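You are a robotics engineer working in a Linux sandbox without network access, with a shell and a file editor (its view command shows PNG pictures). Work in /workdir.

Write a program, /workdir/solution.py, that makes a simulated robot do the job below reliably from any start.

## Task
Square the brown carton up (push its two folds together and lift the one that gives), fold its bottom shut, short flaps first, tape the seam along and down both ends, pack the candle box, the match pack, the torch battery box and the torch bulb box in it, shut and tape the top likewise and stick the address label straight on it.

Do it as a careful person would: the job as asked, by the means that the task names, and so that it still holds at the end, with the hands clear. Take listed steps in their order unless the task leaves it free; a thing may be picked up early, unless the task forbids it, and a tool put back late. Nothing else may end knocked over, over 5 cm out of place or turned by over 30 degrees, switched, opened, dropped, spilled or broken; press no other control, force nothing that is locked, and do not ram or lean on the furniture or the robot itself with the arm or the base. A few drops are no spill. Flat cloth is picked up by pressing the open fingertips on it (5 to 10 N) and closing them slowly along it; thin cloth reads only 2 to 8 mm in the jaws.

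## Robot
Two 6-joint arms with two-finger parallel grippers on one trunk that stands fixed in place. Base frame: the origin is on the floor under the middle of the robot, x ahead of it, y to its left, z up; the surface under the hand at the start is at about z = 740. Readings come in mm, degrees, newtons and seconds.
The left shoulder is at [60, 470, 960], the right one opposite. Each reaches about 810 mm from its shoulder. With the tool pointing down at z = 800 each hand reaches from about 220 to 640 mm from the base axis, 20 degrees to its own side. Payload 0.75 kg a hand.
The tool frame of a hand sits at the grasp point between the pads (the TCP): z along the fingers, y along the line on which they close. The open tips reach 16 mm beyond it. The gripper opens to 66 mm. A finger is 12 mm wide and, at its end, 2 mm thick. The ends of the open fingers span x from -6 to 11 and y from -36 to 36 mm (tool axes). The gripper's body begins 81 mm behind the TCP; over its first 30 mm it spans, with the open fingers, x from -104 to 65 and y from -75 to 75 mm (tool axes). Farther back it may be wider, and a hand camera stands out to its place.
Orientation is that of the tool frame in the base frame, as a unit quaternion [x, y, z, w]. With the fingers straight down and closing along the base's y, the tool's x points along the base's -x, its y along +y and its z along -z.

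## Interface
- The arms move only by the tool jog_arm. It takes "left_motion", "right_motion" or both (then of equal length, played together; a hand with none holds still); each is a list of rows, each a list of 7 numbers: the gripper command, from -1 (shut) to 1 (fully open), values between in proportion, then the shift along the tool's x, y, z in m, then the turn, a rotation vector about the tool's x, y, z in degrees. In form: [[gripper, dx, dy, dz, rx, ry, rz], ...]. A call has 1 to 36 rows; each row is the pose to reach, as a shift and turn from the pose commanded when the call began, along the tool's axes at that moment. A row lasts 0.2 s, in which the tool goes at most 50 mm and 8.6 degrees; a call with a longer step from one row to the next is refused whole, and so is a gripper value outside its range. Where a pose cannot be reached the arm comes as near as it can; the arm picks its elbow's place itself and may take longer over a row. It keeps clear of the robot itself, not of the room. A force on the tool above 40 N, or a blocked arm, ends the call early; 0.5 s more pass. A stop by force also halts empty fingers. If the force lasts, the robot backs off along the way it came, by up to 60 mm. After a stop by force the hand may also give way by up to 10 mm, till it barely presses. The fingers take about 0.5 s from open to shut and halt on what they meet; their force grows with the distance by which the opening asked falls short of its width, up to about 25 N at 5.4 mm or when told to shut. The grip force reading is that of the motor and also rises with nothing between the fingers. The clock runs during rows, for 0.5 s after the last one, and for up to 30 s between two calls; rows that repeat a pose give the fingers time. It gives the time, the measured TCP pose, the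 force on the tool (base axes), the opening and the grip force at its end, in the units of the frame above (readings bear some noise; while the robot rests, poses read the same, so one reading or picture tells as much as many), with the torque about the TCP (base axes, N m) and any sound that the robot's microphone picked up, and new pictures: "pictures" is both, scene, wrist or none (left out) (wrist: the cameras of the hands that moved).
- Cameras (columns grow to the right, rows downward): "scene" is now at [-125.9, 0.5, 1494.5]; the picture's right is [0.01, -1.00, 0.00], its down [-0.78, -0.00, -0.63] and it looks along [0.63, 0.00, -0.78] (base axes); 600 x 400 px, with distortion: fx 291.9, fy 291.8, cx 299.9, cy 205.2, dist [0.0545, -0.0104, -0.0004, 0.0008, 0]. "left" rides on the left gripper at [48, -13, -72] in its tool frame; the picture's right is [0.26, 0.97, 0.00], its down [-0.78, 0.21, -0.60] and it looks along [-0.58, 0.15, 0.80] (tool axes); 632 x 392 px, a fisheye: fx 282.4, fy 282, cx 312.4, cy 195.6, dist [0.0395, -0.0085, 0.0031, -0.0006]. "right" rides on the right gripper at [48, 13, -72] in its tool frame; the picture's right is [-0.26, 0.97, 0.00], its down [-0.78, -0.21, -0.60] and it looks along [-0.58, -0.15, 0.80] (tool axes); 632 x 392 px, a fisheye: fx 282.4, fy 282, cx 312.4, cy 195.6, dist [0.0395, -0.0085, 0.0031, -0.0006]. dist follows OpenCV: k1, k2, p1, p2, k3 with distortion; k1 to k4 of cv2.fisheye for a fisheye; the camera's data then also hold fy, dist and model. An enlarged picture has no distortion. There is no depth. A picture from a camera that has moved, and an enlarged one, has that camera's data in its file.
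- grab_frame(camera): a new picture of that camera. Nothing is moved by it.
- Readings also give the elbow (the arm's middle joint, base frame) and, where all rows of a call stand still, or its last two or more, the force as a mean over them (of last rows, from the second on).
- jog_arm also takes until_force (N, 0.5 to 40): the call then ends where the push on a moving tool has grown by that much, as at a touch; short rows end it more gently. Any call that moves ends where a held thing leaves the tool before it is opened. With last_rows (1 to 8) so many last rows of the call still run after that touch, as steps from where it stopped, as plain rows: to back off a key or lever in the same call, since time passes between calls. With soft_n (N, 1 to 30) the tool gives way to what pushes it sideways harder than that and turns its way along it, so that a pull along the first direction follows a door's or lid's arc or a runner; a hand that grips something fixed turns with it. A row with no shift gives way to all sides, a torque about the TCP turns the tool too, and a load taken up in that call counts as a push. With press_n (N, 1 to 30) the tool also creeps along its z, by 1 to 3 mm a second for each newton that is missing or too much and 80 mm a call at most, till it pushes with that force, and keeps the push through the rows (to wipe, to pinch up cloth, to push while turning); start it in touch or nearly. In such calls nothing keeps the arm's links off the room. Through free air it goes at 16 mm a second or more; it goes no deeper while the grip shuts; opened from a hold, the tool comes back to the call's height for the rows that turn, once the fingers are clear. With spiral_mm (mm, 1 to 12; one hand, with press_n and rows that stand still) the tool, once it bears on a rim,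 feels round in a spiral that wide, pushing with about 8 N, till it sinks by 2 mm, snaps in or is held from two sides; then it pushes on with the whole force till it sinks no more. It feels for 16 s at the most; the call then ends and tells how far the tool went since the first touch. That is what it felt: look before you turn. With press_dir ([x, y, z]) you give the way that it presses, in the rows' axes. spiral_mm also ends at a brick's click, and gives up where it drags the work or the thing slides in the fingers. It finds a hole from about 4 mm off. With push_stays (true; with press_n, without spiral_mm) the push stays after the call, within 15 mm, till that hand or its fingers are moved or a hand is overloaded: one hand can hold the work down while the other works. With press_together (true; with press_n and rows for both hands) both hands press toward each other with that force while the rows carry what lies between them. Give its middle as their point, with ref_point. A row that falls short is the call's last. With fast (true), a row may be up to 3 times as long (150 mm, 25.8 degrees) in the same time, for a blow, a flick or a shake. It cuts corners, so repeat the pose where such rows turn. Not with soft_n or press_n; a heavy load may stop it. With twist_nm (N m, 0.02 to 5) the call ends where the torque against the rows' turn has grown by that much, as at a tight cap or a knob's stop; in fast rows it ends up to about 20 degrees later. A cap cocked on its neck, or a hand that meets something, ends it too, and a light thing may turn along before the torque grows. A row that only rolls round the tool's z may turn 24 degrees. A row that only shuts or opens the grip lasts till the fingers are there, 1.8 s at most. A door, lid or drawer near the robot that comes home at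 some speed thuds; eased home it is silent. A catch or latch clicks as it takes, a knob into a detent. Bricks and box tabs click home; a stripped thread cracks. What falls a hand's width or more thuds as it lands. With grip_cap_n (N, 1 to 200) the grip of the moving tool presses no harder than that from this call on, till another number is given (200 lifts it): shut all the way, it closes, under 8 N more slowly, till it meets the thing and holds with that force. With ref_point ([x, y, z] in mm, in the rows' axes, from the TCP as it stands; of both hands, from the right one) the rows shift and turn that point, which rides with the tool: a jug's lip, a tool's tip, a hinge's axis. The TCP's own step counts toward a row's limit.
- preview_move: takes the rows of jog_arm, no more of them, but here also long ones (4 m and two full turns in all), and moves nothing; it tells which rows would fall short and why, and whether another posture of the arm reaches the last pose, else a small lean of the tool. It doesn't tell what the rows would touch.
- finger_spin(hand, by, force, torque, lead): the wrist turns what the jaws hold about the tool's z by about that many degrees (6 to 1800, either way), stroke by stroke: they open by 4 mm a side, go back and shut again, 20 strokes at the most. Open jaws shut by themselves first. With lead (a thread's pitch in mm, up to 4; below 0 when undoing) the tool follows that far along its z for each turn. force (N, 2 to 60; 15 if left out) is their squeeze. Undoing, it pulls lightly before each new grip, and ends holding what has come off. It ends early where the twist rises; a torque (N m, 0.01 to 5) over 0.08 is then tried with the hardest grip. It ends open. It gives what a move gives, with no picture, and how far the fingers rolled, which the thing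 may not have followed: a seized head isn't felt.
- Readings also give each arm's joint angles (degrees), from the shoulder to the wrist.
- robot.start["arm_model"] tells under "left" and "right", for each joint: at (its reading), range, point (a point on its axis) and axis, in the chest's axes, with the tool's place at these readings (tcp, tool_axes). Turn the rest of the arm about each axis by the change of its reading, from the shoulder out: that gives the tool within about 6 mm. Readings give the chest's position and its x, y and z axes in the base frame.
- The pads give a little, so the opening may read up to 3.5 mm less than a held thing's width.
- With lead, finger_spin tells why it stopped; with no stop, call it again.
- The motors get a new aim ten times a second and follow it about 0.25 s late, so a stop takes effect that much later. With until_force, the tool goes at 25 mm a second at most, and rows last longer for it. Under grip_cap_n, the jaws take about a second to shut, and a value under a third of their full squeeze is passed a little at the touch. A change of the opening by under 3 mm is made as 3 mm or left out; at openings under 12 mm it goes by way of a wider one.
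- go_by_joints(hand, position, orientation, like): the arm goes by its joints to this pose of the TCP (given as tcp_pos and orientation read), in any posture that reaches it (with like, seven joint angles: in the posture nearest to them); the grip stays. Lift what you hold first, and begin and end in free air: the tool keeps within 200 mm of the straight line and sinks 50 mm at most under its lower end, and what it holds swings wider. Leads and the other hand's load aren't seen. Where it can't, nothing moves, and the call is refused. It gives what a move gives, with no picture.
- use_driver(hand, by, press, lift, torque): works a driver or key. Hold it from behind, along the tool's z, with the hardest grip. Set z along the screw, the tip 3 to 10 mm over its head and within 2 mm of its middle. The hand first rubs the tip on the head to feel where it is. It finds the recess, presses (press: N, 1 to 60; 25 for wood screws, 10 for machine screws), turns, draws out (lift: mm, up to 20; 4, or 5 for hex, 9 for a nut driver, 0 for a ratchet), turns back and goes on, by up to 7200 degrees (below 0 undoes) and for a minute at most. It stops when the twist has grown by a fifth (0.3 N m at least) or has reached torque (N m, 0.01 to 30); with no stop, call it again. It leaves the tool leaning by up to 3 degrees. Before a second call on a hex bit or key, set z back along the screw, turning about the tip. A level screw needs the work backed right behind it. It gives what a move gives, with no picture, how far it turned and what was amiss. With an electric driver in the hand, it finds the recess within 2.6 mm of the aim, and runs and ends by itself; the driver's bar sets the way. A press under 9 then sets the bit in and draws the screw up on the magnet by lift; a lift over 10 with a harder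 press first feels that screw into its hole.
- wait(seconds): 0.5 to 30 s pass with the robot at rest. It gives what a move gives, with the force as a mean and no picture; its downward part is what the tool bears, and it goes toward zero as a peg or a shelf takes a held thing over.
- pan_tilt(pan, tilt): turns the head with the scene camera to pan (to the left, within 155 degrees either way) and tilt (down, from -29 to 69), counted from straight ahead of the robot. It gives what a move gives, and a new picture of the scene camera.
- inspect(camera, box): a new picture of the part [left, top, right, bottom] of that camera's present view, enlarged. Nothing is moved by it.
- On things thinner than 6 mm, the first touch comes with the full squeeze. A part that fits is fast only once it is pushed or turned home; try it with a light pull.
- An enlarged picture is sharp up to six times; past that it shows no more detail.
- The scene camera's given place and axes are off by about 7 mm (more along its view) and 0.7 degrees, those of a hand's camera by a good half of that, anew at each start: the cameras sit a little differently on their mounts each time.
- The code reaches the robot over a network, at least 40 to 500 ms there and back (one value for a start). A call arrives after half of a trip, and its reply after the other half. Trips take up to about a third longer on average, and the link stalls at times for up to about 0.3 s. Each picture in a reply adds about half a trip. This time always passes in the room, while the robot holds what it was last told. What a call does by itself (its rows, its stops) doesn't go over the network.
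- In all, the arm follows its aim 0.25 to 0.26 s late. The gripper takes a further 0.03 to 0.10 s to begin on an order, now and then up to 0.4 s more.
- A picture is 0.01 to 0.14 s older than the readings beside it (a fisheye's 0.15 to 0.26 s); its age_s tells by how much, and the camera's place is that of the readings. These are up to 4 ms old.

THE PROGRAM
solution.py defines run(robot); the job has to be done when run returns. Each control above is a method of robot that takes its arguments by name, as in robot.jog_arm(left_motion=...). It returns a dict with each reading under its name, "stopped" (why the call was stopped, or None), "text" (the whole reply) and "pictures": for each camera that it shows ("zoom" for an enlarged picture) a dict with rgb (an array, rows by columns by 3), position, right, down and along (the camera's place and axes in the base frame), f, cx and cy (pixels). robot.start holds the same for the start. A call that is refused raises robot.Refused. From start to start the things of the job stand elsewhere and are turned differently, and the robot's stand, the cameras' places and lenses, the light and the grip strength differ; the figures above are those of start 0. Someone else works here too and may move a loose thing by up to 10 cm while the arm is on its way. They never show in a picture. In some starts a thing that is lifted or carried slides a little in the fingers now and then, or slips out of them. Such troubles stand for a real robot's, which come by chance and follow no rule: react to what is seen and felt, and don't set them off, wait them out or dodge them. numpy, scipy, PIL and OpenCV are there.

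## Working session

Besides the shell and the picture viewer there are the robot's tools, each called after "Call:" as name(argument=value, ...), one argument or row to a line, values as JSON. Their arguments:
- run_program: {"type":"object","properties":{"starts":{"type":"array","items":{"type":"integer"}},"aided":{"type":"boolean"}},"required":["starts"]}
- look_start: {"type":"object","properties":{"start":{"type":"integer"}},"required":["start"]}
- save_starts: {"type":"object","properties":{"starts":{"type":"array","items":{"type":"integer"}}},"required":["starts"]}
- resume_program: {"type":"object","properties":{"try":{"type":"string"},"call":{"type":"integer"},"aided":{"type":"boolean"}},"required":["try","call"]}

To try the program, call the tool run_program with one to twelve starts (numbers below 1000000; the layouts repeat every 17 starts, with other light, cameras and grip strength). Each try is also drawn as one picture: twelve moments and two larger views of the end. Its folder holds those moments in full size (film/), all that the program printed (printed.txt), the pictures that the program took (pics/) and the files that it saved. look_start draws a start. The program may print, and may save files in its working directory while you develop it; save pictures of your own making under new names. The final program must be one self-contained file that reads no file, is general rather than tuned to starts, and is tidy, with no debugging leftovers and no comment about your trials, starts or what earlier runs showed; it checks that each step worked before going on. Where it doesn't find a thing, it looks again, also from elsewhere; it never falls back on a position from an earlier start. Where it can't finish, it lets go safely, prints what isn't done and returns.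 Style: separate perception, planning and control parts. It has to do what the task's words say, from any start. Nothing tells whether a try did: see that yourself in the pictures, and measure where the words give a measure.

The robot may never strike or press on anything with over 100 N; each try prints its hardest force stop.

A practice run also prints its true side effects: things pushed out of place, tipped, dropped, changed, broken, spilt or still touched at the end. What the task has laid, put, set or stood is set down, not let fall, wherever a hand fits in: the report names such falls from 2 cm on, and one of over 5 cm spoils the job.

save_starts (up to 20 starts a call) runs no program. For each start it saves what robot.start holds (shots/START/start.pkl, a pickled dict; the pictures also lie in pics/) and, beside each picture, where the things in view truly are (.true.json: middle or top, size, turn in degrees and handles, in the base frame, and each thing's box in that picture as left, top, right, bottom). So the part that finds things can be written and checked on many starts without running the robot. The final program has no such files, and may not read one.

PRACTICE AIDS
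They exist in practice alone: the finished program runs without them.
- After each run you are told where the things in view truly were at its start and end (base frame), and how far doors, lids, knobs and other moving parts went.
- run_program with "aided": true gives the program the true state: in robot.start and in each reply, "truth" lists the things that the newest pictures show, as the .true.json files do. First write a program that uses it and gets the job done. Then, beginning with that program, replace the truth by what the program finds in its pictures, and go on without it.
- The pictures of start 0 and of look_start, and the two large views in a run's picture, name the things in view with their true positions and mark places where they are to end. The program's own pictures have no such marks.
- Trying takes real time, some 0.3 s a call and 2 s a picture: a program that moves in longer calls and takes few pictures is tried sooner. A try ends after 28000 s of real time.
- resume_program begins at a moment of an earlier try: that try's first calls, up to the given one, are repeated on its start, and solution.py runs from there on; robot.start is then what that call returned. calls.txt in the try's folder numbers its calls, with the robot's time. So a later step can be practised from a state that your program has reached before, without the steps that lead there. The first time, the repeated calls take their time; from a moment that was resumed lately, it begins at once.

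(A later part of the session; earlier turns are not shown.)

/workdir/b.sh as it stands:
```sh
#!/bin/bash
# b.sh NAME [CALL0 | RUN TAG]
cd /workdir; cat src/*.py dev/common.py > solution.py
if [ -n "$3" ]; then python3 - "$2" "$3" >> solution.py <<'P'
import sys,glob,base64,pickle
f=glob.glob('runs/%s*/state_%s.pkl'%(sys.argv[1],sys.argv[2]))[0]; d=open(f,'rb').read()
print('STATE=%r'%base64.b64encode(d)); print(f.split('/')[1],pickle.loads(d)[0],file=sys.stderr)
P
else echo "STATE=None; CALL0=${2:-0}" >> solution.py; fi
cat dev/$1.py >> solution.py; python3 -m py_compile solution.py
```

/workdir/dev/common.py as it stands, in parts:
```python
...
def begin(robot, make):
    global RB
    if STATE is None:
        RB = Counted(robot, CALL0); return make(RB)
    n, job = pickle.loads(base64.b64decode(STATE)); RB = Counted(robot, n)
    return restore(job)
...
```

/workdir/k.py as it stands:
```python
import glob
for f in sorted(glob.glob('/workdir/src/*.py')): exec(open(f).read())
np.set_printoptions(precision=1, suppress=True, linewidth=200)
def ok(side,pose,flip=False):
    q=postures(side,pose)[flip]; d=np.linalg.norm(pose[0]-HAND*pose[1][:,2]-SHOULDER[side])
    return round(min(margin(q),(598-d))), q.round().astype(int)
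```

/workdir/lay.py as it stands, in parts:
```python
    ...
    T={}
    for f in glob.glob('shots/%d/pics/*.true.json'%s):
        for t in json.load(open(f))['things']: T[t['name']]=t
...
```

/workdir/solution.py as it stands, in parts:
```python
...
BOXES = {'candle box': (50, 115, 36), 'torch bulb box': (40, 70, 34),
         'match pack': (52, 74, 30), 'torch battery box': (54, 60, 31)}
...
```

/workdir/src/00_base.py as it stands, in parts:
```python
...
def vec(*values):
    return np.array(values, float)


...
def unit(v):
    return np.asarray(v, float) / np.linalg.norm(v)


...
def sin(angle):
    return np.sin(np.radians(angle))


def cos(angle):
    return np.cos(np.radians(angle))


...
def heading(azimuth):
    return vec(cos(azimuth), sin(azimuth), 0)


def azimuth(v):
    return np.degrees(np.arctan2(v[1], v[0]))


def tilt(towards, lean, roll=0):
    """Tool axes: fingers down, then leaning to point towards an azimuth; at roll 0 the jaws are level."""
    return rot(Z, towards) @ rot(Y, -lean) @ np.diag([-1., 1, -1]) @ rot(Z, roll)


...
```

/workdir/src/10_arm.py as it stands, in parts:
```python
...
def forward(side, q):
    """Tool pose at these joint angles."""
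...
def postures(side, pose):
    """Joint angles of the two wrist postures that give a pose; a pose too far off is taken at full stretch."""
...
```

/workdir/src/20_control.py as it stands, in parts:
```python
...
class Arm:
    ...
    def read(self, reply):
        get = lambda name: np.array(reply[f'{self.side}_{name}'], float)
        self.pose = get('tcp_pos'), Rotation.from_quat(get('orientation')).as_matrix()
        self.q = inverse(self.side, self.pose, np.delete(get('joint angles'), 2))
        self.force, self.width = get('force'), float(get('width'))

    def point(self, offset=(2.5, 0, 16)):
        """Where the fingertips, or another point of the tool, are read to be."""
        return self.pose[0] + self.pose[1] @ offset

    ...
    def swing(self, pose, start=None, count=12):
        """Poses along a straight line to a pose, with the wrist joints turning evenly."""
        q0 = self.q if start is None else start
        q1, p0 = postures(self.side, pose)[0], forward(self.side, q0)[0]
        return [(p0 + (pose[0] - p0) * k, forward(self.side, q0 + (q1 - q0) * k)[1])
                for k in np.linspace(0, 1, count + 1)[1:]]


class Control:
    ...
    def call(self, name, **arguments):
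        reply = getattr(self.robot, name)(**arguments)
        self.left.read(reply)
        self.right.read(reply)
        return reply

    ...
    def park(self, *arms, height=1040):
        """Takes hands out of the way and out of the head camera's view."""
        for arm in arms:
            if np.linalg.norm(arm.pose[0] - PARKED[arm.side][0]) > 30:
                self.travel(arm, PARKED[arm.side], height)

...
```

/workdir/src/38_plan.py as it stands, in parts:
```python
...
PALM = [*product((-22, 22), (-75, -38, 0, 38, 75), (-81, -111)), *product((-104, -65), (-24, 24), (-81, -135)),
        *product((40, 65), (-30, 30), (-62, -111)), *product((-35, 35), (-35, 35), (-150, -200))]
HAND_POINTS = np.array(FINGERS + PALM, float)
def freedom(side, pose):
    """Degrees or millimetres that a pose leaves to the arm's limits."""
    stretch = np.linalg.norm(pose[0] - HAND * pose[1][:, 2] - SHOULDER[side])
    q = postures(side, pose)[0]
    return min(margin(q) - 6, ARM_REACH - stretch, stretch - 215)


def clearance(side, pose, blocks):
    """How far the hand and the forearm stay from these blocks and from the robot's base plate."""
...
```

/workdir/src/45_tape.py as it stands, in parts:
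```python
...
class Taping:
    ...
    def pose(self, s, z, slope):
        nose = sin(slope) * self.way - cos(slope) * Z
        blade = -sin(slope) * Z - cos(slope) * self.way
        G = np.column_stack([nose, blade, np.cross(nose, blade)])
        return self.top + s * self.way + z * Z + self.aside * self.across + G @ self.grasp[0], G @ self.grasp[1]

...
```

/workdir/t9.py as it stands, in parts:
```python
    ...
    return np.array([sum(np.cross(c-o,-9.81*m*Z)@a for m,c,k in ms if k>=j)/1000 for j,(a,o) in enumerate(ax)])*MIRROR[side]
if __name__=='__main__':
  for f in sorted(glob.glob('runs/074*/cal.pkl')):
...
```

```bash
cd /workdir; for f in ex/e7.py ex/e8.py ex/e11.py; do echo "#### $f"; cat $f; done; python3 - <<'P'
import json,glob
for f in sorted(glob.glob('shots/7/pics/*scene*.true.json')):
    d=json.load(open(f))
    for t in (d if isinstance(d,list) else d.get('things',d)): print(t)
P
```

```text
#### ex/e7.py
def stand(b,hinge,yaw,c2,yaw2,look):
    h='right'; B0=Rz(yaw+90); dip=25; Rg=tilt(0,90,-90)
    hg=A(-211,0,165); E0=hinge-B0@hg
    def P(B,E,be,g=-1,d=A(0,0,0)): return E+B@(hg+Ry(be)@A(-50,0,0))+d,B@Ry(be)@Rg,g
    R=B0@Ry(dip)@Rg; p=hinge+B0@A(-50,0,8)
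    b.gof(h,p+B0@A(-70,0,90),R); b.path({h:[(p+B0@A(-62,0,8),R,1),(p,R,1)]},v=10,hold=1); b.rep('at flap',[h]); look(hinge)
    b.path({h:[P(B0,E0,dip,-0.5),P(B0,E0,dip)]},v=5,hold=3); b.rep('pinch',[h]); look(hinge)
    W=[]
    for a in range(10,91,10):
        k=a/90; W.append(P(B0@Ry(a),E0+k*(c2+B0@A(-82,0,0)-E0),dip*(1-k),d=Z*10))
    b.path({h:W[:4]},v=15,w=4); b.rep('40',[h]); look(c2+Z*120)
    b.path({h:W[4:]},v=15,w=4); b.rep('90',[h]); look(c2+Z*120)
    W=[]
    for k in np.linspace(0,1,6)[1:]:
        Bz=Rz(yaw+90+(yaw2-yaw)*k); W.append(P(Bz@Ry(90),c2+Bz@A(-82,0,0),0,d=Z*5))
    b.path({h:W},v=15,w=4); b.rep('yaw',[h]); look(c2+Z*120)
    b.grip(h,0,hold=2); b.by(h,Z*70); b.rep('off',[h])
def run(robot):
    b=Bot(robot)
    b.head(-25,48); look=lambda p: truth(b.zoom_at(p,80))
    b.go('right',b.cmd['right'][0]+Z*80+A(0,-30,0))
    stand(b,A(263,-242.5,905),-88,A(350,-180,740),-40,look)
    tube(look(A(350,-180,870)))
#### ex/e8.py
def run(robot):
    b=Bot(robot); m=A(356,-180,918); yaw=-40; e1=Rz(yaw)[:,0]; e2=Rz(yaw)[:,1]
    b.head(-22,48); look=lambda p=m: truth(b.zoom_at(p,62))
    sg={'left':-1,'right':1}; H=('left','right')
    def arc(hinge,out,th,r,off):
        t=np.radians(th); return hinge+r*(Z*np.cos(t)-out*np.sin(t))+off*(out*np.cos(t)+Z*np.sin(t))
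    W={}
    for h in H:
        out=e1*sg[h]; hinge=m+out*113+e2*sg[h]*1; opts=[]
        for roll in (0,180):
            R=tilt(yaw if h=='left' else yaw+180,35,roll); up=Z*(6 if h=='left' else 2)
            pts=[arc(hinge,out,0,130,40),arc(hinge,out,0,62,25)]+[arc(hinge,out,t,62-t/12,6) for t in (0,15,30,45,60,75,90,105,120,130)]
            opts.append([(tip(p+up,R),R,-1) for p in pts])
        W[h]=best(b,h,opts)
    b.path({h:W[h][1:6] for h in H},v=8); b.rep('45'); look()
    b.path({h:W[h][6:9] for h in H},v=8); b.rep('90'); look()
    b.path({h:W[h][9:] for h in H},v=8,hold=2); b.rep('130'); look()
    b.path({h:[W[h][8],(W[h][8][0]+Z*50+e1*sg[h]*30,None,None),(W[h][0][0]+Z*30,None,None)] for h in H},v=15); b.rep('off'); tube(look())
#### ex/e11.py
def run(robot):
    b=Bot(robot); m=A(352,-219,918); H=('left','right')
    b.head(-25,48); look=lambda p=m: truth(b.zoom_at(p,62))
    sg={'left':-1,'right':1}
    m,yaw,e1,e2=box(look()); m=m+Z*4
    def Q(h,t,r,o=6):
        R=tilt(yaw-25,50,0) if h=='left' else tilt(yaw+90,30,0); out=-e2*sg[h]
        return tip(arc(m+out*79+e1*sg[h]*12,out,t,r,o)+Z*(10 if h=='left' else 3),R),R,-1
    b.path({'right':jway(b,'right',*Q('right',0,125,50))},v=20,w=8)
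    b.path({'left':jway(b,'left',*Q('left',0,125,50))},v=20,w=8)
    track(b,{h:[Q(h,*a) for a in ((0,68,45),(-8,68),(10,68),(25,66),(40,62),(55,56),(70,50),(85,48),(95,46))] for h in H},v=8,rep=look,lim=12)
    track(b,{h:[Q(h,*a) for a in ((60,56,10),(40,60,70))] for h in H},v=15,rep=look)
{'name': 'brown carton', 'centre': [330.0, -265.0, 742.0], 'size': [230.0, 101.0, 4.0], 'yaw': -90.0, 'tilt': 0, 'foot_top_z': [740.0, 743.0]}
{'name': 'candle box', 'centre': [289.0, 45.0, 758.0], 'size': [50.0, 115.0, 36.0], 'yaw': -2.0, 'tilt': 0, 'foot_top_z': [740.0, 776.0], 'box': [213, 223, 256, 252]}
{'name': 'brown carton inside', 'top': [285.0, -265.0, 823.0], 'size': [218.0, 148.0], 'yaw': -90.0}
{'name': 'match pack', 'centre': [525.0, -58.0, 755.0], 'size': [52.0, 74.0, 30.0], 'yaw': 92.0, 'tilt': 0, 'foot_top_z': [740.0, 770.0], 'box': [241, 161, 262, 186]}
{'name': 'torch battery box', 'centre': [397.0, 58.0, 755.0], 'size': [54.0, 60.0, 31.0], 'yaw': -83.0, 'tilt': 0, 'foot_top_z': [740.0, 771.0], 'box': [213, 199, 237, 223]}
{'name': 'torch bulb box', 'centre': [463.0, 220.0, 757.0], 'size': [40.0, 70.0, 34.0], 'yaw': -5.0, 'tilt': 0, 'foot_top_z': [740.0, 774.0], 'box': [156, 197, 184, 217]}
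{'name': 'address label', 'centre': [541.0, 89.0, 815.0], 'size': [76.0, 114.0, 0.0], 'yaw': -95.0, 'tilt': 0, 'foot_top_z': [814.0, 816.0], 'box': [191, 154, 216, 184]}
{'name': 'brown carton left wall', 'centre': [330.0, -230.0, 748.0], 'moves': 'turns', 'axis': [-1.0, 0.01, 0.0], 'pivot': [329.0, -310.0, 749.0], 'now': 2.0, 'shut_open': [90.0, 0.0], 'box': [289, 188, 344, 224]}
{'name': 'brown carton left top flap', 'centre': [417.0, -231.0, 748.0], 'handles': [[450.0, -231.0, 748.0]], 'moves': 'turns', 'axis': [0.01, 1.0, -0.03], 'pivot': [377.0, -231.0, 748.0], 'now': 0.0, 'shut_open': [90.0, 0.0], 'box': [283, 171, 332, 200]}
{'name': 'brown carton left bottom flap', 'centre': [243.0, -230.0, 748.0], 'handles': [[210.0, -255.0, 749.0]], 'moves': 'turns', 'axis': [-0.01, -1.0, 0.03], 'pivot': [283.0, -230.0, 748.0], 'now': 0.0, 'shut_open': [90.0, 0.0], 'box': [298, 210, 352, 241]}
{'name': 'brown carton front top flap', 'centre': [421.0, -266.0, 742.0], 'handles': [[453.0, -267.0, 742.0]], 'moves': 'turns', 'axis': [-0.01, -1.0, 0.0], 'pivot': [380.0, -266.0, 742.0], 'now': 0.0, 'shut_open': [90.0, 0.0], 'box': [283, 172, 333, 200]}
{'name': 'brown carton front bottom flap', 'centre': [238.0, -265.0, 742.0], 'handles': [[206.0, -227.0, 742.0]], 'moves': 'turns', 'axis': [0.01, 1.0, 0.0], 'pivot': [279.0, -265.0, 742.0], 'now': 0.0, 'shut_open': [90.0, 0.0], 'box': [298, 212, 353, 239]}
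{'name': 'label feeder', 'centre': [566.0, 87.0, 777.0], 'size': [120.0, 118.0, 75.0], 'yaw': -95.0, 'tilt': 0, 'foot_top_z': [740.0, 815.0], 'box': [185, 149, 227, 191]}
{'name': 'brown carton back wall', 'centre': [328.0, -425.0, 751.0], 'moves': 'turns', 'axis': [-1.0, 0.01, 0.0], 'pivot': [327.0, -540.0, 749.0], 'now': 178.0, 'shut_open': [90.0, 0.0], 'box': [333, 172, 408, 212]}
{'name': 'brown carton back top flap', 'centre': [420.0, -426.0, 751.0], 'handles': [[452.0, -426.0, 751.0]], 'moves': 'turns', 'axis': [0.01, 1.0, 0.0], 'pivot': [379.0, -426.0, 751.0], 'now': 0.0, 'shut_open': [90.0, 0.0], 'box': [326, 156, 393, 187]}
{'name': 'brown carton back bottom flap', 'centre': [237.0, -425.0, 751.0], 'handles': [[204.0, -462.0, 751.0]], 'moves': 'turns', 'axis': [-0.01, -1.0, 0.0], 'pivot': [278.0, -425.0, 751.0], 'now': 0.0, 'shut_open': [90.0, 0.0], 'box': [346, 194, 417, 226]}
```

View /workdir/start0/pics/000_scene.png

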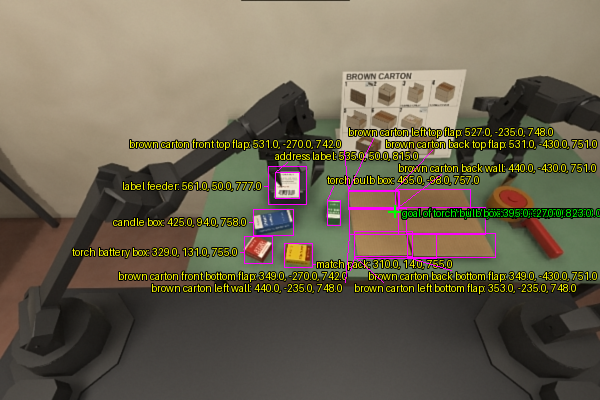

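```bash
cd /workdir; cat > t12.py <<'P'
exec(open('k.py').read())
import json,pickle
def truths(n):
    T={}
    for f in sorted(glob.glob('shots/%d/pics/*.true.json'%n)):
        d=json.load(open(f))
        for t in (d if isinstance(d,list) else d.get('things',d)): T[t['name'].replace('brown carton ','')]=t
    return T
if __name__=='__main__':
  for n in range(17):
    T=truths(n); f=T.get('brown carton'); g=[t for k,t in T.items() if 'gun' in k]
    print(n, f and (f['centre'][:2],f['yaw']), [(t['centre'],t['yaw'],t['size']) for t in g], T['address label']['centre'], T['address label']['yaw'], [k for k in T if k not in BOXES and 'flap' not in k and 'wall' not in k and k not in('inside','brown carton','address label','label feeder')])
P
python3 t12.py
```

```text
0 ([440.0, -270.0], -90.0) [] [535.0, 50.0, 815.0] -90.0 []
1 None [] [517.0, 196.0, 815.0] -67.0 []
2 ([360.0, -188.0], -84.0) [] [573.0, 160.0, 815.0] -67.0 []
3 ([440.0, -270.0], -90.0) [] [535.0, 50.0, 815.0] -90.0 []
4 None [([454.0, -713.0, 769.0], 5.0, [307.0, 125.0, 58.0])] [535.0, 0.0, 815.0] -90.0 ['red tape gun']
5 None [] [506.0, 84.0, 815.0] -74.0 ['carton leaflet']
6 None [] [612.0, 143.0, 815.0] -96.0 ['carton leaflet']
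7 ([330.0, -265.0], -90.0) [] [541.0, 89.0, 815.0] -95.0 []
8 ([386.0, -202.0], -76.0) [] [518.0, 92.0, 815.0] -68.0 []
9 ([440.0, -270.0], -90.0) [] [535.0, 50.0, 815.0] -90.0 []
10 ([394.0, -195.0], -96.0) [] [558.0, 154.0, 815.0] -82.0 []
11 ([311.0, -217.0], -70.0) [([462.0, -585.0, 769.0], 13.0, [307.0, 125.0, 58.0])] [440.0, 162.0, 815.0] -94.0 ['red tape gun']
12 ([402.0, -144.0], -60.0) [] [504.0, 223.0, 815.0] -83.0 []
13 ([390.0, -270.0], -90.0) [] [485.0, 50.0, 815.0] -90.0 []
14 None [] [585.0, 50.0, 815.0] -90.0 []
15 ([333.0, -149.0], -56.0) [] [516.0, 227.0, 815.0] -83.0 []
16 None [] [622.0, 75.0, 815.0] -72.0 []
```

```bash
cd /workdir; cat t9.py | head -60
ls runs | tail -5; cat mont.py
```

```text
exec(open('k.py').read())
import pickle
def tau(side,q):
    q=q*MIRROR[side]; W=rot(Z,q[0]); F=W@rot(Y,q[1]+q[2]); R4=F@rot(Z,q[3]); R=R4@rot(Y,q[4])@rot(Z,q[5])
    e=W@rot(Y,q[1]+CRANK)@Z*UPPER_ARM; w=e+F[:,2]*300
    ms=[(.79,e*.68,1),(.32,e+F[:,2]*105,2),(.41,e+F[:,2]*250,3),(.12,w+R[:,2]*46,4),(.55,w+R[:,2]*85-R[:,0]*12,5)]
    ax=[(Z,0*Z),(W[:,1],0*Z),(W[:,1],e),(F[:,2],w),(R4[:,1],w),(R[:,2],w)]
    return np.array([sum(np.cross(c-o,-9.81*m*Z)@a for m,c,k in ms if k>=j)/1000 for j,(a,o) in enumerate(ax)])*MIRROR[side]
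if __name__=='__main__':
  for f in sorted(glob.glob('runs/074*/cal.pkl')):
    D=pickle.load(open(f,'rb'))
    for side in ('left','right'):
        S=[d for d in D if d['side']==side]; S=S[max(i for i,d in enumerate(S) if d['tag']=='open'):]; A=[d for d in S if d['tag']=='air']; T=np.array([d['t']['centre'] for d in A]); Q=[d['q'] for d in A]; G=[tau(side,q) for q in Q]
        loc=lambda d:d['pose'][1].T@(vec(*d['t']['centre'])-d['pose'][0])
        print(f[5:15],side,len(A),'open',loc(S[0]),'shut',loc(S[1]))
        def res(x,m):
            o=[]
            for q,g,t in zip(Q,G,T):
                p,R=forward(side,q+(x[3:9] if m&1 else 0)+(x[9:15]*g if m&2 else 0)+(x[15:21]*np.tanh(g/.03) if m&4 else 0)); o.append(p+R@x[:3]-t)
            return np.r_[np.ravel(o),x[3:]*.7]
        for m in (0,1,3,7):
            r=least_squares(res,np.zeros(21),args=(m,)); e=r.fun[:len(A)*3].reshape(-1,3)
            print('   m%d rms'%m,e.std(0),'mean',e.mean(0) if m==0 else '','c',r.x[:3],*[np.round(r.x[3+6*k:9+6*k],1) for k in range(3) if m>>k&1])
072_start7
073_start7
074_start2
074_start3
074_start9
import sys,glob,os
from PIL import Image, ImageDraw
# usage: mont.py run cols scale ids...   (ids: numbers, or 'all', 'zoom', 'film')
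run=sorted(glob.glob('runs/%s*'%sys.argv[1]))[-1] if sys.argv[1]!='last' else sorted(glob.glob('runs/*'),key=lambda s:int(os.path.basename(s).split('_')[0]))[-1]
cols=int(sys.argv[2]); sc=float(sys.argv[3]); fs=[]
for a in sys.argv[4:]:
    if a=='all': fs+=[f for f in sorted(glob.glob(run+'/pics/*.png')) if '/000_' not in f]
    elif a=='film': fs+=sorted(glob.glob(run+'/film/*.png'))
    elif a.isdigit(): fs+=sorted(glob.glob(run+'/pics/%03d_*.png'%int(a)))
    elif a.startswith('own:'): fs+=sorted(glob.glob(run+'/'+a[4:]))
    else: fs+=[f for f in sorted(glob.glob(run+'/pics/*%s*.png'%a)) if '/000_' not in f]
ims=[Image.open(f).convert('RGB') for f in fs]
ims=[i.resize((int(i.width*sc),int(i.height*sc)),Image.LANCZOS) for i in ims]
w=max(i.width for i in ims); rows=[ims[k:k+cols] for k in range(0,len(ims),cols)]
W=Image.new('RGB',(w*min(cols,len(ims)),sum(max(i.height for i in r) for r in rows))); y=0;k=0
for r in rows:
    for c,i in enumerate(r):
        ImageDraw.Draw(i).text((3,3),os.path.basename(fs[k])[:-4],fill=(255,255,0)); W.paste(i,(c*w,y)); k+=1
    y+=max(i.height for i in r)
W.save('m.png'); print(run,W.size,len(ims))
```

```bash
cd /workdir; cat > t13.py <<'P'
exec(open('k.py').read())
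import pickle
d=pickle.load(open('shots/0/start.pkl','rb')); print({k:(v if k!='rgb' else v.shape) for k,v in d['pictures']['scene'].items()})
C0=vec(-125.9,-10,1494.5); al=heading(-12)*cos(52)-Z*sin(52); rt=heading(-102); CR=np.column_stack([rt,np.cross(al,rt),al])
TIPS=np.array([(2.5,-34,16),(2.5,34,16)])
def proj(x,P):
    R=Rotation.from_rotvec(x[:3],degrees=True).as_matrix()@CR; p=(P-C0-x[3:6])@R; return p[...,:2]/p[...,2:]*800
def obs(x,side,q):
    o=x[6:12] if side=='left' else x[12:18]; p,R=forward(side,q+o); return proj(x,p+TIPS@R.T).ravel()
def jac(f):
    return np.array([(f(e*.01)-f(e*0))/.01 for e in np.eye(18)]).T
def visible(pose):
    # tips not hidden by the hand
    P=proj(np.zeros(6),pose[0]+np.array(PALM,float)@pose[1].T).astype(np.float32); h=cv2.convexHull(P); t=proj(np.zeros(6),pose[0]+TIPS@pose[1].T)
    v=unit(pose[0]-C0)
    return all(cv2.pointPolygonTest(h,tuple(map(float,x)),True)<-25 for x in t) and np.linalg.norm(t[0]-t[1])>35 and abs(v@pose[1][:,2])<.8
rng=np.random.default_rng(0); cand=[]
while len(cand)<1200:
    side=('left','right')[len(cand)%2]
    p=vec(rng.uniform(230,520),rng.uniform(-520,80) if side=='right' else rng.uniform(-220,330),rng.uniform(860,1100))
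    R=tilt(rng.uniform(30,200) if side=='right' else rng.uniform(-200,-30),rng.choice([0,20,40,60,80]),rng.choice([0,0,45,-45,90,-90]))
    q=postures(side,(p,R))[0]
    g=C0+(p-C0)*(740-C0[2])/(p[2]-C0[2])
    if freedom(side,(p,R))<5 or q[4]<15 or clearance(side,(p,R),[])<40 or abs(q[3])>120 or not visible((p,R)) or not (300<g[0]<600) or (p+HAND_POINTS@R.T)[:,2].min()<840: continue
    cand.append((side,q,p,R,jac(lambda x:obs(x,side,q))))
sig=np.array([.45]*3+[4.5]*3+[.8,.8,.8,1.5,.8,.8]*2)
# target: error of a tip against a thing that the camera placed at a known height
G=[]
for side,p,R in [('left',vec(280,-120,918),tilt(-43,50)),('left',vec(350,-110,745),tilt(-87,47)),('left',vec(370,-140,922),tilt(-63,52)),('left',vec(420,100,760),tilt(-45,12)),('right',vec(440,-270,918),tilt(137,30)),('right',vec(350,-520,745),tilt(93,25,90)),('right',vec(350,-190,780),tilt(47,8)),('right',vec(260,80,760),tilt(70,8))]:
    q=postures(side,(p,R))[0]
    def f(x):
        tp=forward(side,q+(x[6:12] if side=='left' else x[12:18]))[0]
        u=proj(x*0,p); r=Rotation.from_rotvec(x[:3],degrees=True).as_matrix()@CR@np.r_[u/800,1]; c=C0+x[3:6]
        return tp-(c+r*(p[2]-c[2])/r[2])
    G.append(jac(f))
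G=np.vstack(G); H=np.diag(1/sig**2)
N=np.linalg.inv(np.eye(4)*.4**2+np.tile(np.eye(2),(2,2))*.6**2)
rms=lambda H:np.sqrt(np.diag(G@np.linalg.inv(H)@G.T))
print(rms(H).reshape(-1,3).T)
for n in range(20):
    side=('left','right')[n%2]
    c=min((c for c in cand if c[0]==side),key=lambda c:(rms(H+c[4].T@N@c[4])**2).sum()); H=H+c[4].T@N@c[4]
    print(side,c[2].round(),round(azimuth(c[3][:,2])),round(np.degrees(np.arccos(-c[3][2,2]))),c[1].round(),'%.2f'%np.sqrt((rms(H)**2).mean()))
    if n in(11,19): print(rms(H).reshape(-1,3).T)
P
python3 t13.py
```

```text
{'position': array([-125.9,    0.5, 1494.5]), 'right': array([ 0., -1.,  0.]), 'down': array([-0.8, -0. , -0.6]), 'along': array([ 0.6,  0. , -0.8]), 'f': 291.9, 'cx': 299.9, 'cy': 205.2, 'fy': 291.8, 'dist': array([ 0.1, -0. , -0. ,  0. ,  0. ]), 'model': 'radial', 'age_s': 0.032, 'rgb': (400, 600, 3)}
[[12.3 13.4 13.3 12.9 12.5 13.1 11.9 12.7]
 [ 9.  10.5  9.4 11.3 11.4 12.5 10.8 10.3]
 [10.6 10.4 11.6  8.2  7.1  4.4  6.4  9.2]]
left [ 238. -103.  916.] -141 40 [ 61.  50.  47.  40.  78. -88.] 6.83
right [ 266. -245. 1047.] 150 40 [ 27.   0. 101.  33. 101. -78.] 3.90
left [ 265.  165. 1066.] -154 60 [  32.   15.   88.   51.  109. -164.] 3.22
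right [259.  59. 902.] 127 40 [  57.   37.   74.   44.   62. -134.] 2.19
left [ 244.  144. 1089.] -32 80 [ 86. -19. 137. -98.  53. 162.] 1.85
right [ 404. -512.  912.] 63 40 [-29.   6. 122.  46.  63. -28.] 1.30
left [331. 328. 935.] -113 80 [ -6.  23. 121.  60.  98. -59.] 1.16
right [ 233.  -77. 1097.] 135 80 [ 39.  13.  98.  78.  92. -67.] 1.04
left [ 236. -206.  915.] -107 60 [ 66.  52.  55.  63.  40. -35.] 0.95
right [ 231. -462. 1061.] 79 60 [-49. -25. 133.  46. 111. -38.] 0.85
left [449. 324. 865.] -132 20 [  12.   26.   94.   18.   71. -128.] 0.81
right [ 256. -142.  925.] 84 40 [  47.   -4.  133.   54.   29. -125.] 0.74
[[0.7 0.7 0.8 0.8 0.8 0.8 0.7 0.9]
 [0.4 0.5 0.4 0.5 0.5 0.6 0.7 0.6]
 [1.  1.  1.  0.8 0.8 0.6 0.7 1. ]]
left [ 258. -217. 1061.] -102 80 [ 64.  44.  53.  83.  38. -89.] 0.71
right [ 329.   71. 1004.] 105 80 [ 48.  32.  86.  97.  56. -28.] 0.67
left [ 253.  260. 1098.] -100 80 [  4. -19. 135.  78.  91. -71.] 0.64
right [ 439. -493.  896.] 172 40 [  -5.   38.   74.    2.  108. -132.] 0.61
left [ 236. -206.  915.] -107 60 [ 66.  52.  55.  63.  40. -35.] 0.59
right [308.  78. 911.] 85 60 [  58.   30.   97.   99.   23. -114.] 0.57
left [452. 295. 880.] -96 20 [ 15.  20. 102.  24.  58. -94.] 0.55
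right [ 232. -233. 1057.] 54 40 [ 54. -37. 132.   0.  45.  90.] 0.53
[[0.5 0.5 0.6 0.6 0.6 0.6 0.5 0.6]
 [0.3 0.4 0.3 0.4 0.4 0.5 0.5 0.5]
 [0.7 0.6 0.7 0.5 0.5 0.4 0.5 0.7]]
```

```bash
cd /workdir; cat > t14.py <<'P'
exec(open('t13.py').read().split('rng=np')[0].replace("print({","({"))
SHOW={'left':[(430,320,885,-132,20,0),(331,300,935,-113,75,45),(265,165,1060,-150,55,0),(244,120,1080,-50,75,0),(400,20,900,-80,35,0),(250,-103,916,-141,40,0),(300,-200,915,-95,60,0),(258,-200,1050,-102,80,45)],
'right':[(430,-493,896,165,35,0),(404,-512,912,63,40,0),(240,-450,1060,79,60,0),(266,-245,1047,150,40,0),(430,-250,900,120,25,0),(280,-142,925,84,40,-45),(259,59,902,127,40,0),(320,60,1000,105,75,45)]}
for s in SHOW:
    for x in SHOW[s]:
        p=vec(*x[:3]);R=tilt(*x[3:]); g=C0+(p-C0)*(740-C0[2])/(p[2]-C0[2]); print(s,x,ok(s,(p,R)),visible((p,R)),g.round(),round(clearance(s,(p,R),[])))
P
python3 t14.py
```

```text
left (430, 320, 885, -132, 20, 0) (49, array([  13,   21,   98,   18,   72, -126])) True [562. 399. 740.] 200
left (331, 300, 935, -113, 75, 45) (5, array([ -1,  20, 121,  62,  93, 170])) True [490. 408. 740.] 134
left (265, 165, 1060, -150, 55, 0) (22, array([  33,   12,   91,   49,  104, -117])) True [553. 294. 740.] 208
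left (244, 120, 1080, -50, 75, 0) (40, array([  73,  -23,  138, -111,   24,  119])) True [547. 227. 740.] 200
left (400, 20, 900, -80, 35, 0) (42, array([ 46,  28,  88,  31,  38, -54])) False [542.  28. 740.] 147
left (250, -103, 916, -141, 40, 0) (17, array([ 60,  52,  44,  40,  80, -87])) True [ 364. -131.  740.] 63
left (300, -200, 915, -95, 60, 0) (19, array([ 63,  51,  55,  60,  32, -73])) False [ 429. -257.  740.] 91
left (258, -200, 1050, -102, 80, 45) (29, array([  63,   41,   62,   89,   38, -142])) True [ 526. -333.  740.] 162
right (430, -493, 896, 165, 35, 0) (3, array([  -6,   32,   82,    5,  100, -172])) True [ 575. -619.  740.] 221
right (404, -512, 912, 63, 40, 0) (56, array([ -29,    6,  122,   46,   62, -118])) True [ 560. -660.  740.] 141
right (240, -450, 1060, 79, 60, 0) (18, array([ -46,  -25,  134,   48,  108, -125])) True [ 509. -774.  740.] 202
right (266, -245, 1047, 150, 40, 0) (25, array([  27,    0,  101,   33,  101, -123])) True [ 535. -406.  740.] 194
right (430, -250, 900, 120, 25, 0) (48, array([  20,   22,   94,   26,   70, -111])) True [ 580. -315.  740.] 207
right (280, -142, 925, 84, 40, -45) (48, array([  44,   -2,  129,   54,   31, -127])) True [ 412. -185.  740.] 81
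right (259, 59, 902, 127, 40, 0) (33, array([ 57,  37,  74,  44,  61, -89])) True [364.  78. 740.] 62
right (320, 60, 1000, 105, 75, 45) (41, array([ 48,  29,  89,  91,  54, -69])) False [554.  97. 740.] 151
```

```bash
cd /workdir; cat > t14.py <<'P'
exec(open('t13.py').read().split('rng=np')[0].replace("print({","({"))
SHOW={'left':[(420,260,885,-130,20,0),(330,240,935,-113,75,-45),(265,150,1050,-150,55,0),(244,120,1070,-60,75,-45),(390,20,900,-115,30,0),(250,-103,916,-141,40,0),(250,-200,915,-107,55,0),(258,-200,1050,-102,80,-45)],
'right':[(420,-480,896,140,30,0),(390,-500,912,75,40,0),(240,-430,1040,85,60,0),(266,-245,1047,150,40,0),(420,-250,900,120,25,0),(280,-142,925,90,40,-45),(259,59,902,127,40,0),(250,-20,1060,120,75,-45)]}
for s in SHOW:
    for x in SHOW[s]:
        p=vec(*x[:3]);R=tilt(*x[3:]); g=C0+(p-C0)*(740-C0[2])/(p[2]-C0[2]); print(s,x,ok(s,(p,R)),visible((p,R)),g.round(),round(clearance(s,(p,R),[])))
P
python3 t14.py
```

```text
left (420, 260, 885, -130, 20, 0) (48, array([  21,   22,   96,   20,   70, -117])) True [550. 324. 740.] 192
left (330, 240, 935, -113, 75, -45) (39, array([  9,  21, 121,  70,  87, -97])) True [489. 327. 740.] 127
left (265, 150, 1050, -150, 55, 0) (24, array([  34,   14,   90,   49,  102, -117])) True [538. 262. 740.] 198
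left (244, 120, 1070, -60, 75, -45) (14, array([  64,  -23,  141, -161,   13, -153])) False [532. 221. 740.] 188
left (390, 20, 900, -115, 30, 0) (32, array([ 44,  38,  69,  31,  66, -82])) True [529.  28. 740.] 166
left (250, -103, 916, -141, 40, 0) (17, array([ 60,  52,  44,  40,  80, -87])) True [ 364. -131.  740.] 63
left (250, -200, 915, -107, 55, 0) (18, array([ 65,  52,  51,  52,  44, -70])) True [ 364. -257.  740.] 63
left (258, -200, 1050, -102, 80, -45) (29, array([ 63,  41,  62,  89,  38, -52])) False [ 526. -333.  740.] 162
right (420, -480, 896, 140, 30, 0) (22, array([ -10,   24,   94,   15,   89, -153])) True [ 562. -603.  740.] 202
right (390, -500, 912, 75, 40, 0) (51, array([ -27,    7,  121,   42,   69, -124])) True [ 542. -645.  740.] 135
right (240, -430, 1040, 85, 60, 0) (22, array([ -39,  -23,  137,   48,  104, -128])) True [ 482. -707.  740.] 182
right (266, -245, 1047, 150, 40, 0) (25, array([  27,    0,  101,   33,  101, -123])) True [ 535. -406.  740.] 194
right (420, -250, 900, 120, 25, 0) (49, array([  20,   21,   97,   26,   69, -111])) True [ 567. -315.  740.] 197
right (280, -142, 925, 90, 40, -45) (42, array([  42,    0,  128,   54,   36, -133])) True [ 412. -185.  740.] 81
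right (259, 59, 902, 127, 40, 0) (33, array([ 57,  37,  74,  44,  61, -89])) True [364.  78. 740.] 62
right (250, -20, 1060, 120, 75, -45) (19, array([  45,   14,  101,   82,   71, -156])) True [527. -27. 740.] 178
```

```bash
cd /workdir; cat > dev/d1.py <<'P'
SHOW={'left':[(420,260,885,-130,20,0),(330,240,935,-113,75,-45),(265,150,1050,-150,55,0),(250,130,1060,-95,70,0),(390,20,900,-115,30,0),(250,-103,916,-141,40,0),(250,-200,915,-107,55,0),(258,-190,1050,-110,75,0)],
'right':[(420,-480,896,140,30,0),(390,-500,912,75,40,0),(240,-430,1040,85,60,0),(266,-245,1047,150,40,0),(420,-250,900,120,25,0),(280,-142,925,90,40,-45),(259,59,902,127,40,0),(250,-20,1060,120,75,-45)]}
D=[]
def zoom(p,half):
    c=RB.scene; d=p-c['position']
    u=c['cx']+c['f']*(d@c['right'])/(d@c['along']); v=c['cy']+c['f']*(d@c['down'])/(d@c['along'])
    u=min(max(u,half*1.5),600-half*1.5); v=min(max(v,half),400-half)
    return RB.inspect(camera='scene',box=[int(x) for x in (u-half*1.5,v-half,u+half*1.5,v+half)])['pictures']['zoom']
@guarded
def run(robot):
    c=begin(robot,Control); L,R=c.left,c.right
    c.park(L,R); r=c.call('pan_tilt',pan=-12,tilt=52); S={'scene':r['pictures']['scene'],'truth':RB.truth,'text':r['text']}
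    S['zooms']=[zoom(vec(*p),h) for p,h in (((400,-300,740),66),((430,100,740),66),((450,-620,740),50))]
    for arm in (L,R):
        for x in SHOW[arm.side]:
            c.go({arm:arm.swing((vec(*x[:3]),tilt(*x[3:])))},speed=45,turn=8,pause=1)
            D.append(dict(side=arm.side,q=arm.q,pose=arm.pose,w=arm.width,pic=zoom(arm.point(),34)))
        c.park(arm)
    pickle.dump((S,D),open('show.pkl','wb'))
P
./b.sh d1
```

```text
(no output)
```

Call:
run_program(
  starts=[2,3,9],
  aided=true,
)

```text
start 2: the program ran to its end; ended at 92 s after 40 calls; force stops 0; side effects: none; picture: runs/075_start2/film.png
truly, at the start (base frame, mm): brown carton middle [360.0, -188.0, 742.0], turned -84.0 degrees; candle box middle [331.0, 35.0, 758.0], turned -82.0 degrees; brown carton inside top [316.0, -192.0, 823.0], turned -84.0 degrees; match pack middle [423.0, 274.0, 755.0], turned 151.0 degrees; torch battery box middle [394.0, 131.0, 755.0], turned -91.0 degrees; torch bulb box middle [554.0, -69.0, 757.0], turned -68.0 degrees; address label middle [573.0, 160.0, 815.0], turned -67.0 degrees; brown carton back wall middle [377.0, -347.0, 751.0], turned to 178.0 degrees (shut 90.0, open 0.0); brown carton back bottom flap middle [286.0, -356.0, 751.0], turned to 0.0 degrees (shut 90.0, open 0.0); brown carton left wall middle [357.0, -153.0, 748.0], turned to 2.0 degrees (shut 90.0, open 0.0); brown carton back top flap middle [467.0, -338.0, 751.0], turned to 0.0 degrees (shut 90.0, open 0.0); brown carton front bottom flap middle [270.0, -197.0, 742.0], turned to 0.0 degrees (shut 90.0, open 0.0); brown carton left bottom flap middle [270.0, -162.0, 748.0], turned to 0.0 degrees (shut 90.0, open 0.0); brown carton front top flap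 middle [451.0, -178.0, 742.0], turned to 0.0 degrees (shut 90.0, open 0.0); brown carton left top flap middle [444.0, -144.0, 748.0], turned to 0.0 degrees (shut 90.0, open 0.0); label feeder middle [596.0, 170.0, 777.0], turned -67.0 degrees
truly, at the end (base frame, mm): brown carton middle [360.0, -188.0, 742.0], turned -84.0 degrees; candle box middle [331.0, 35.0, 758.0], turned -82.0 degrees; brown carton inside top [316.0, -192.0, 823.0], turned -84.0 degrees; match pack middle [423.0, 274.0, 755.0], turned 151.0 degrees; torch battery box middle [394.0, 131.0, 755.0], turned -91.0 degrees; torch bulb box middle [554.0, -69.0, 757.0], turned -68.0 degrees; address label middle [573.0, 160.0, 815.0], turned -67.0 degrees; brown carton right bottom flap middle [293.0, -391.0, 745.0], turned to -0.0 degrees (shut 90.0, open 0.0); brown carton right wall middle [380.0, -382.0, 745.0], turned to 2.0 degrees (shut 90.0, open 0.0); brown carton back bottom flap middle [286.0, -356.0, 751.0], turned to 0.0 degrees (shut 90.0, open 0.0); brown carton back wall middle [377.0, -347.0, 751.0], turned to 178.0 degrees (shut 90.0, open 0.0); red tape gun middle [552.0, -543.0, 769.0], turned -5.0 degrees; brown carton back top flap middle [467.0, -338.0, 751.0], turned to 0.0 degrees (shut 90.0, open 0.0); label feeder middle [596.0, 170.0, 777.0], turned -67.0 degrees; brown carton front bottom flap middle [270.0, -197.0, 742.0], turned to 0.0 degrees (shut 90.0, open 0.0)
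truly, parts that move: brown carton back wall turns from 90 (shut) to 0 (open) degrees: 178 at the start, 178 to 178 on the way, 178 at the end; brown carton back bottom flap turns from 90 (shut) to 0 (open) degrees: 0 at the start, 0 to 0 on the way, 0 at the end; brown carton left wall turns from 90 (shut) to 0 (open) degrees: 2 at the start, 2 to 2 on the way, 2 at the end; brown carton back top flap turns from 90 (shut) to 0 (open) degrees: 0 at the start, 0 to 0 on the way, 0 at the end; brown carton front bottom flap turns from 90 (shut) to 0 (open) degrees: 0 at the start, 0 to 0 on the way, 0 at the end; brown carton left bottom flap turns from 90 (shut) to 0 (open) degrees: 0 at the start, 0 to 0 on the way, 0 at the end; brown carton front top flap turns from 90 (shut) to 0 (open) degrees: 0 at the start, 0 to 0 on the way, 0 at the end; brown carton left top flap turns from 90 (shut) to 0 (open) degrees: 0 at the start, 0 to 0 on the way, 0 at the end

start 3: the program ran to its end; ended at 88 s after 40 calls; force stops 0; side effects: none; picture: runs/075_start3/film.png
truly, at the start (base frame, mm): brown carton middle [440.0, -270.0, 742.0], turned -90.0 degrees; candle box middle [497.0, -68.0, 758.0], turned -76.0 degrees; brown carton inside top [395.0, -270.0, 823.0], turned -90.0 degrees; match pack middle [437.0, 113.0, 755.0], turned 179.0 degrees; torch battery box middle [341.0, 155.0, 755.0], turned 71.0 degrees; torch bulb box middle [322.0, -9.0, 757.0], turned -62.0 degrees; address label middle [535.0, 50.0, 815.0], turned -90.0 degrees; brown carton front bottom flap middle [349.0, -270.0, 742.0], turned to 0.0 degrees (shut 90.0, open 0.0); brown carton left bottom flap middle [353.0, -235.0, 748.0], turned to 0.0 degrees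 (shut 90.0, open 0.0); brown carton left wall middle [440.0, -235.0, 748.0], turned to 2.0 degrees (shut 90.0, open 0.0); brown carton back bottom flap middle [349.0, -430.0, 751.0], turned to 0.0 degrees (shut 90.0, open 0.0); brown carton back wall middle [440.0, -430.0, 751.0], turned to 178.0 degrees (shut 90.0, open 0.0); brown carton left top flap middle [527.0, -235.0, 748.0], turned to 0.0 degrees (shut 90.0, open 0.0); brown carton front top flap middle [531.0, -270.0, 742.0], turned to 0.0 degrees (shut 90.0, open 0.0); brown carton back top flap middle [531.0, -430.0, 751.0], turned to 0.0 degrees (shut 90.0, open 0.0); label feeder middle [561.0, 50.0, 777.0], turned -90.0 degrees
truly, at the end (base frame, mm): brown carton middle [440.0, -270.0, 742.0], turned -90.0 degrees; candle box middle [497.0, -68.0, 758.0], turned -76.0 degrees; brown carton inside top [395.0, -270.0, 823.0], turned -90.0 degrees; match pack middle [437.0, 113.0, 755.0], turned 179.0 degrees; torch battery box middle [341.0, 155.0, 755.0], turned 71.0 degrees; torch bulb box middle [322.0, -9.0, 757.0], turned -62.0 degrees; address label middle [535.0, 50.0, 815.0], turned -90.0 degrees; brown carton back bottom flap middle [349.0, -430.0, 751.0], turned to 0.0 degrees (shut 90.0, open 0.0); brown carton back wall middle [440.0, -430.0, 751.0], turned to 178.0 degrees (shut 90.0, open 0.0); red tape gun middle [454.0, -663.0, 769.0], turned 5.0 degrees; brown carton back top flap middle [531.0, -430.0, 751.0], turned to 0.0 degrees (shut 90.0, open 0.0); brown carton front bottom flap middle [349.0, -270.0, 742.0], turned to 0.0 degrees (shut 90.0, open 0.0); brown carton left bottom flap middle [353.0, -235.0, 748.0], turned to 0.0 degrees (shut 90.0, open 0.0); brown carton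 left wall middle [440.0, -235.0, 748.0], turned to 2.0 degrees (shut 90.0, open 0.0); brown carton front top flap middle [531.0, -270.0, 742.0], turned to 0.0 degrees (shut 90.0, open 0.0); brown carton left top flap middle [527.0, -235.0, 748.0], turned to 0.0 degrees (shut 90.0, open 0.0)
truly, parts that move: brown carton front bottom flap turns from 90 (shut) to 0 (open) degrees: 0 at the start, 0 to 0 on the way, 0 at the end; brown carton left bottom flap turns from 90 (shut) to 0 (open) degrees: 0 at the start, 0 to 0 on the way, 0 at the end; brown carton left wall turns from 90 (shut) to 0 (open) degrees: 2 at the start, 2 to 2 on the way, 2 at the end; brown carton back bottom flap turns from 90 (shut) to 0 (open) degrees: 0 at the start, 0 to 0 on the way, 0 at the end; brown carton back wall turns from 90 (shut) to 0 (open) degrees: 178 at the start, 178 to 178 on the way, 178 at the end; brown carton left top flap turns from 90 (shut) to 0 (open) degrees: 0 at the start, 0 to 0 on the way, 0 at the end; brown carton front top flap turns from 90 (shut) to 0 (open) degrees: 0 at the start, 0 to 0 on the way, 0 at the end; brown carton back top flap turns from 90 (shut) to 0 (open) degrees: 0 at the start, 0 to 0 on the way, 0 at the end

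start 9: the program ran to its end; ended at 92 s after 40 calls; force stops 0; side effects: none; picture: runs/075_start9/film.png
truly, at the start (base frame, mm): brown carton middle [440.0, -270.0, 742.0], turned -90.0 degrees; candle box middle [365.0, -85.0, 758.0], turned -88.0 degrees; brown carton inside top [395.0, -270.0, 823.0], turned -90.0 degrees; match pack middle [333.0, 119.0, 755.0], turned 178.0 degrees; torch battery box middle [444.0, 150.0, 755.0], turned 180.0 degrees; torch bulb box middle [498.0, -119.0, 757.0], turned 83.0 degrees; address label middle [535.0, 50.0, 815.0], turned -90.0 degrees; brown carton back wall middle [440.0, -430.0, 751.0], turned to 178.0 degrees (shut 90.0, open 0.0); brown carton back bottom flap middle [349.0, -430.0, 751.0], turned to 0.0 degrees (shut 90.0, open 0.0); brown carton back top flap middle [531.0, -430.0, 751.0], turned to 0.0 degrees (shut 90.0, open 0.0); brown carton front bottom flap middle [349.0, -270.0, 742.0], turned to 0.0 degrees (shut 90.0, open 0.0); brown carton left wall middle [440.0, -235.0, 748.0], turned to 2.0 degrees (shut 90.0, open 0.0); brown carton left bottom flap middle [353.0, -235.0, 748.0], turned to 0.0 degrees (shut 90.0, open 0.0); brown carton front top flap middle [531.0, -270.0, 742.0], turned to 0.0 degrees (shut 90.0, open 0.0); brown carton left top flap middle [527.0, -235.0, 748.0], turned to 0.0 degrees (shut 90.0, open 0.0); label feeder middle [561.0, 50.0, 777.0], turned -90.0 degrees
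truly, at the end (base frame, mm): brown carton middle [440.0, -270.0, 742.0], turned -90.0 degrees; candle box middle [365.0, -85.0, 758.0], turned -88.0 degrees; brown carton inside top [395.0, -270.0, 823.0], turned -90.0 degrees; match pack middle [333.0, 119.0, 755.0], turned 178.0 degrees; torch battery box middle [444.0, 150.0, 755.0], turned 180.0 degrees; torch bulb box middle [498.0, -119.0, 757.0], turned 83.0 degrees; address label middle [535.0, 50.0, 815.0], turned -90.0 degrees; brown carton back bottom flap middle [349.0, -430.0, 751.0], turned to 0.0 degrees (shut 90.0, open 0.0); brown carton back wall middle [440.0, -430.0, 751.0], turned to 178.0 degrees (shut 90.0, open 0.0); red tape gun middle [454.0, -663.0, 769.0], turned 5.0 degrees; brown carton back top flap middle [531.0, -430.0, 751.0], turned to 0.0 degrees (shut 90.0, open 0.0); brown carton front bottom flap middle [349.0, -270.0, 742.0], turned to 0.0 degrees (shut 90.0, open 0.0); brown carton left bottom flap middle [353.0, -235.0, 748.0], turned to 0.0 degrees (shut 90.0, open 0.0); brown carton left wall middle [440.0, -235.0, 748.0], turned to 2.0 degrees (shut 90.0, open 0.0); brown carton front top flap middle [531.0, -270.0, 742.0], turned to 0.0 degrees (shut 90.0, open 0.0)
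truly, parts that move: brown carton back wall turns from 90 (shut) to 0 (open) degrees: 178 at the start, 178 to 178 on the way, 178 at the end; brown carton back bottom flap turns from 90 (shut) to 0 (open) degrees: 0 at the start, 0 to 0 on the way, 0 at the end; brown carton back top flap turns from 90 (shut) to 0 (open) degrees: 0 at the start, 0 to 0 on the way, 0 at the end; brown carton front bottom flap turns from 90 (shut) to 0 (open) degrees: 0 at the start, 0 to 0 on the way, 0 at the end; brown carton left wall turns from 90 (shut) to 0 (open) degrees: 2 at the start, 2 to 2 on the way, 2 at the end; brown carton left bottom flap turns from 90 (shut) to 0 (open) degrees: 0 at the start, 0 to 0 on the way, 0 at the end; brown carton front top flap turns from 90 (shut) to 0 (open) degrees: 0 at the start, 0 to 0 on the way, 0 at the end; brown carton left top flap turns from 90 (shut) to 0 (open) degrees: 0 at the start, 0 to 0 on the way, 0 at the end
```

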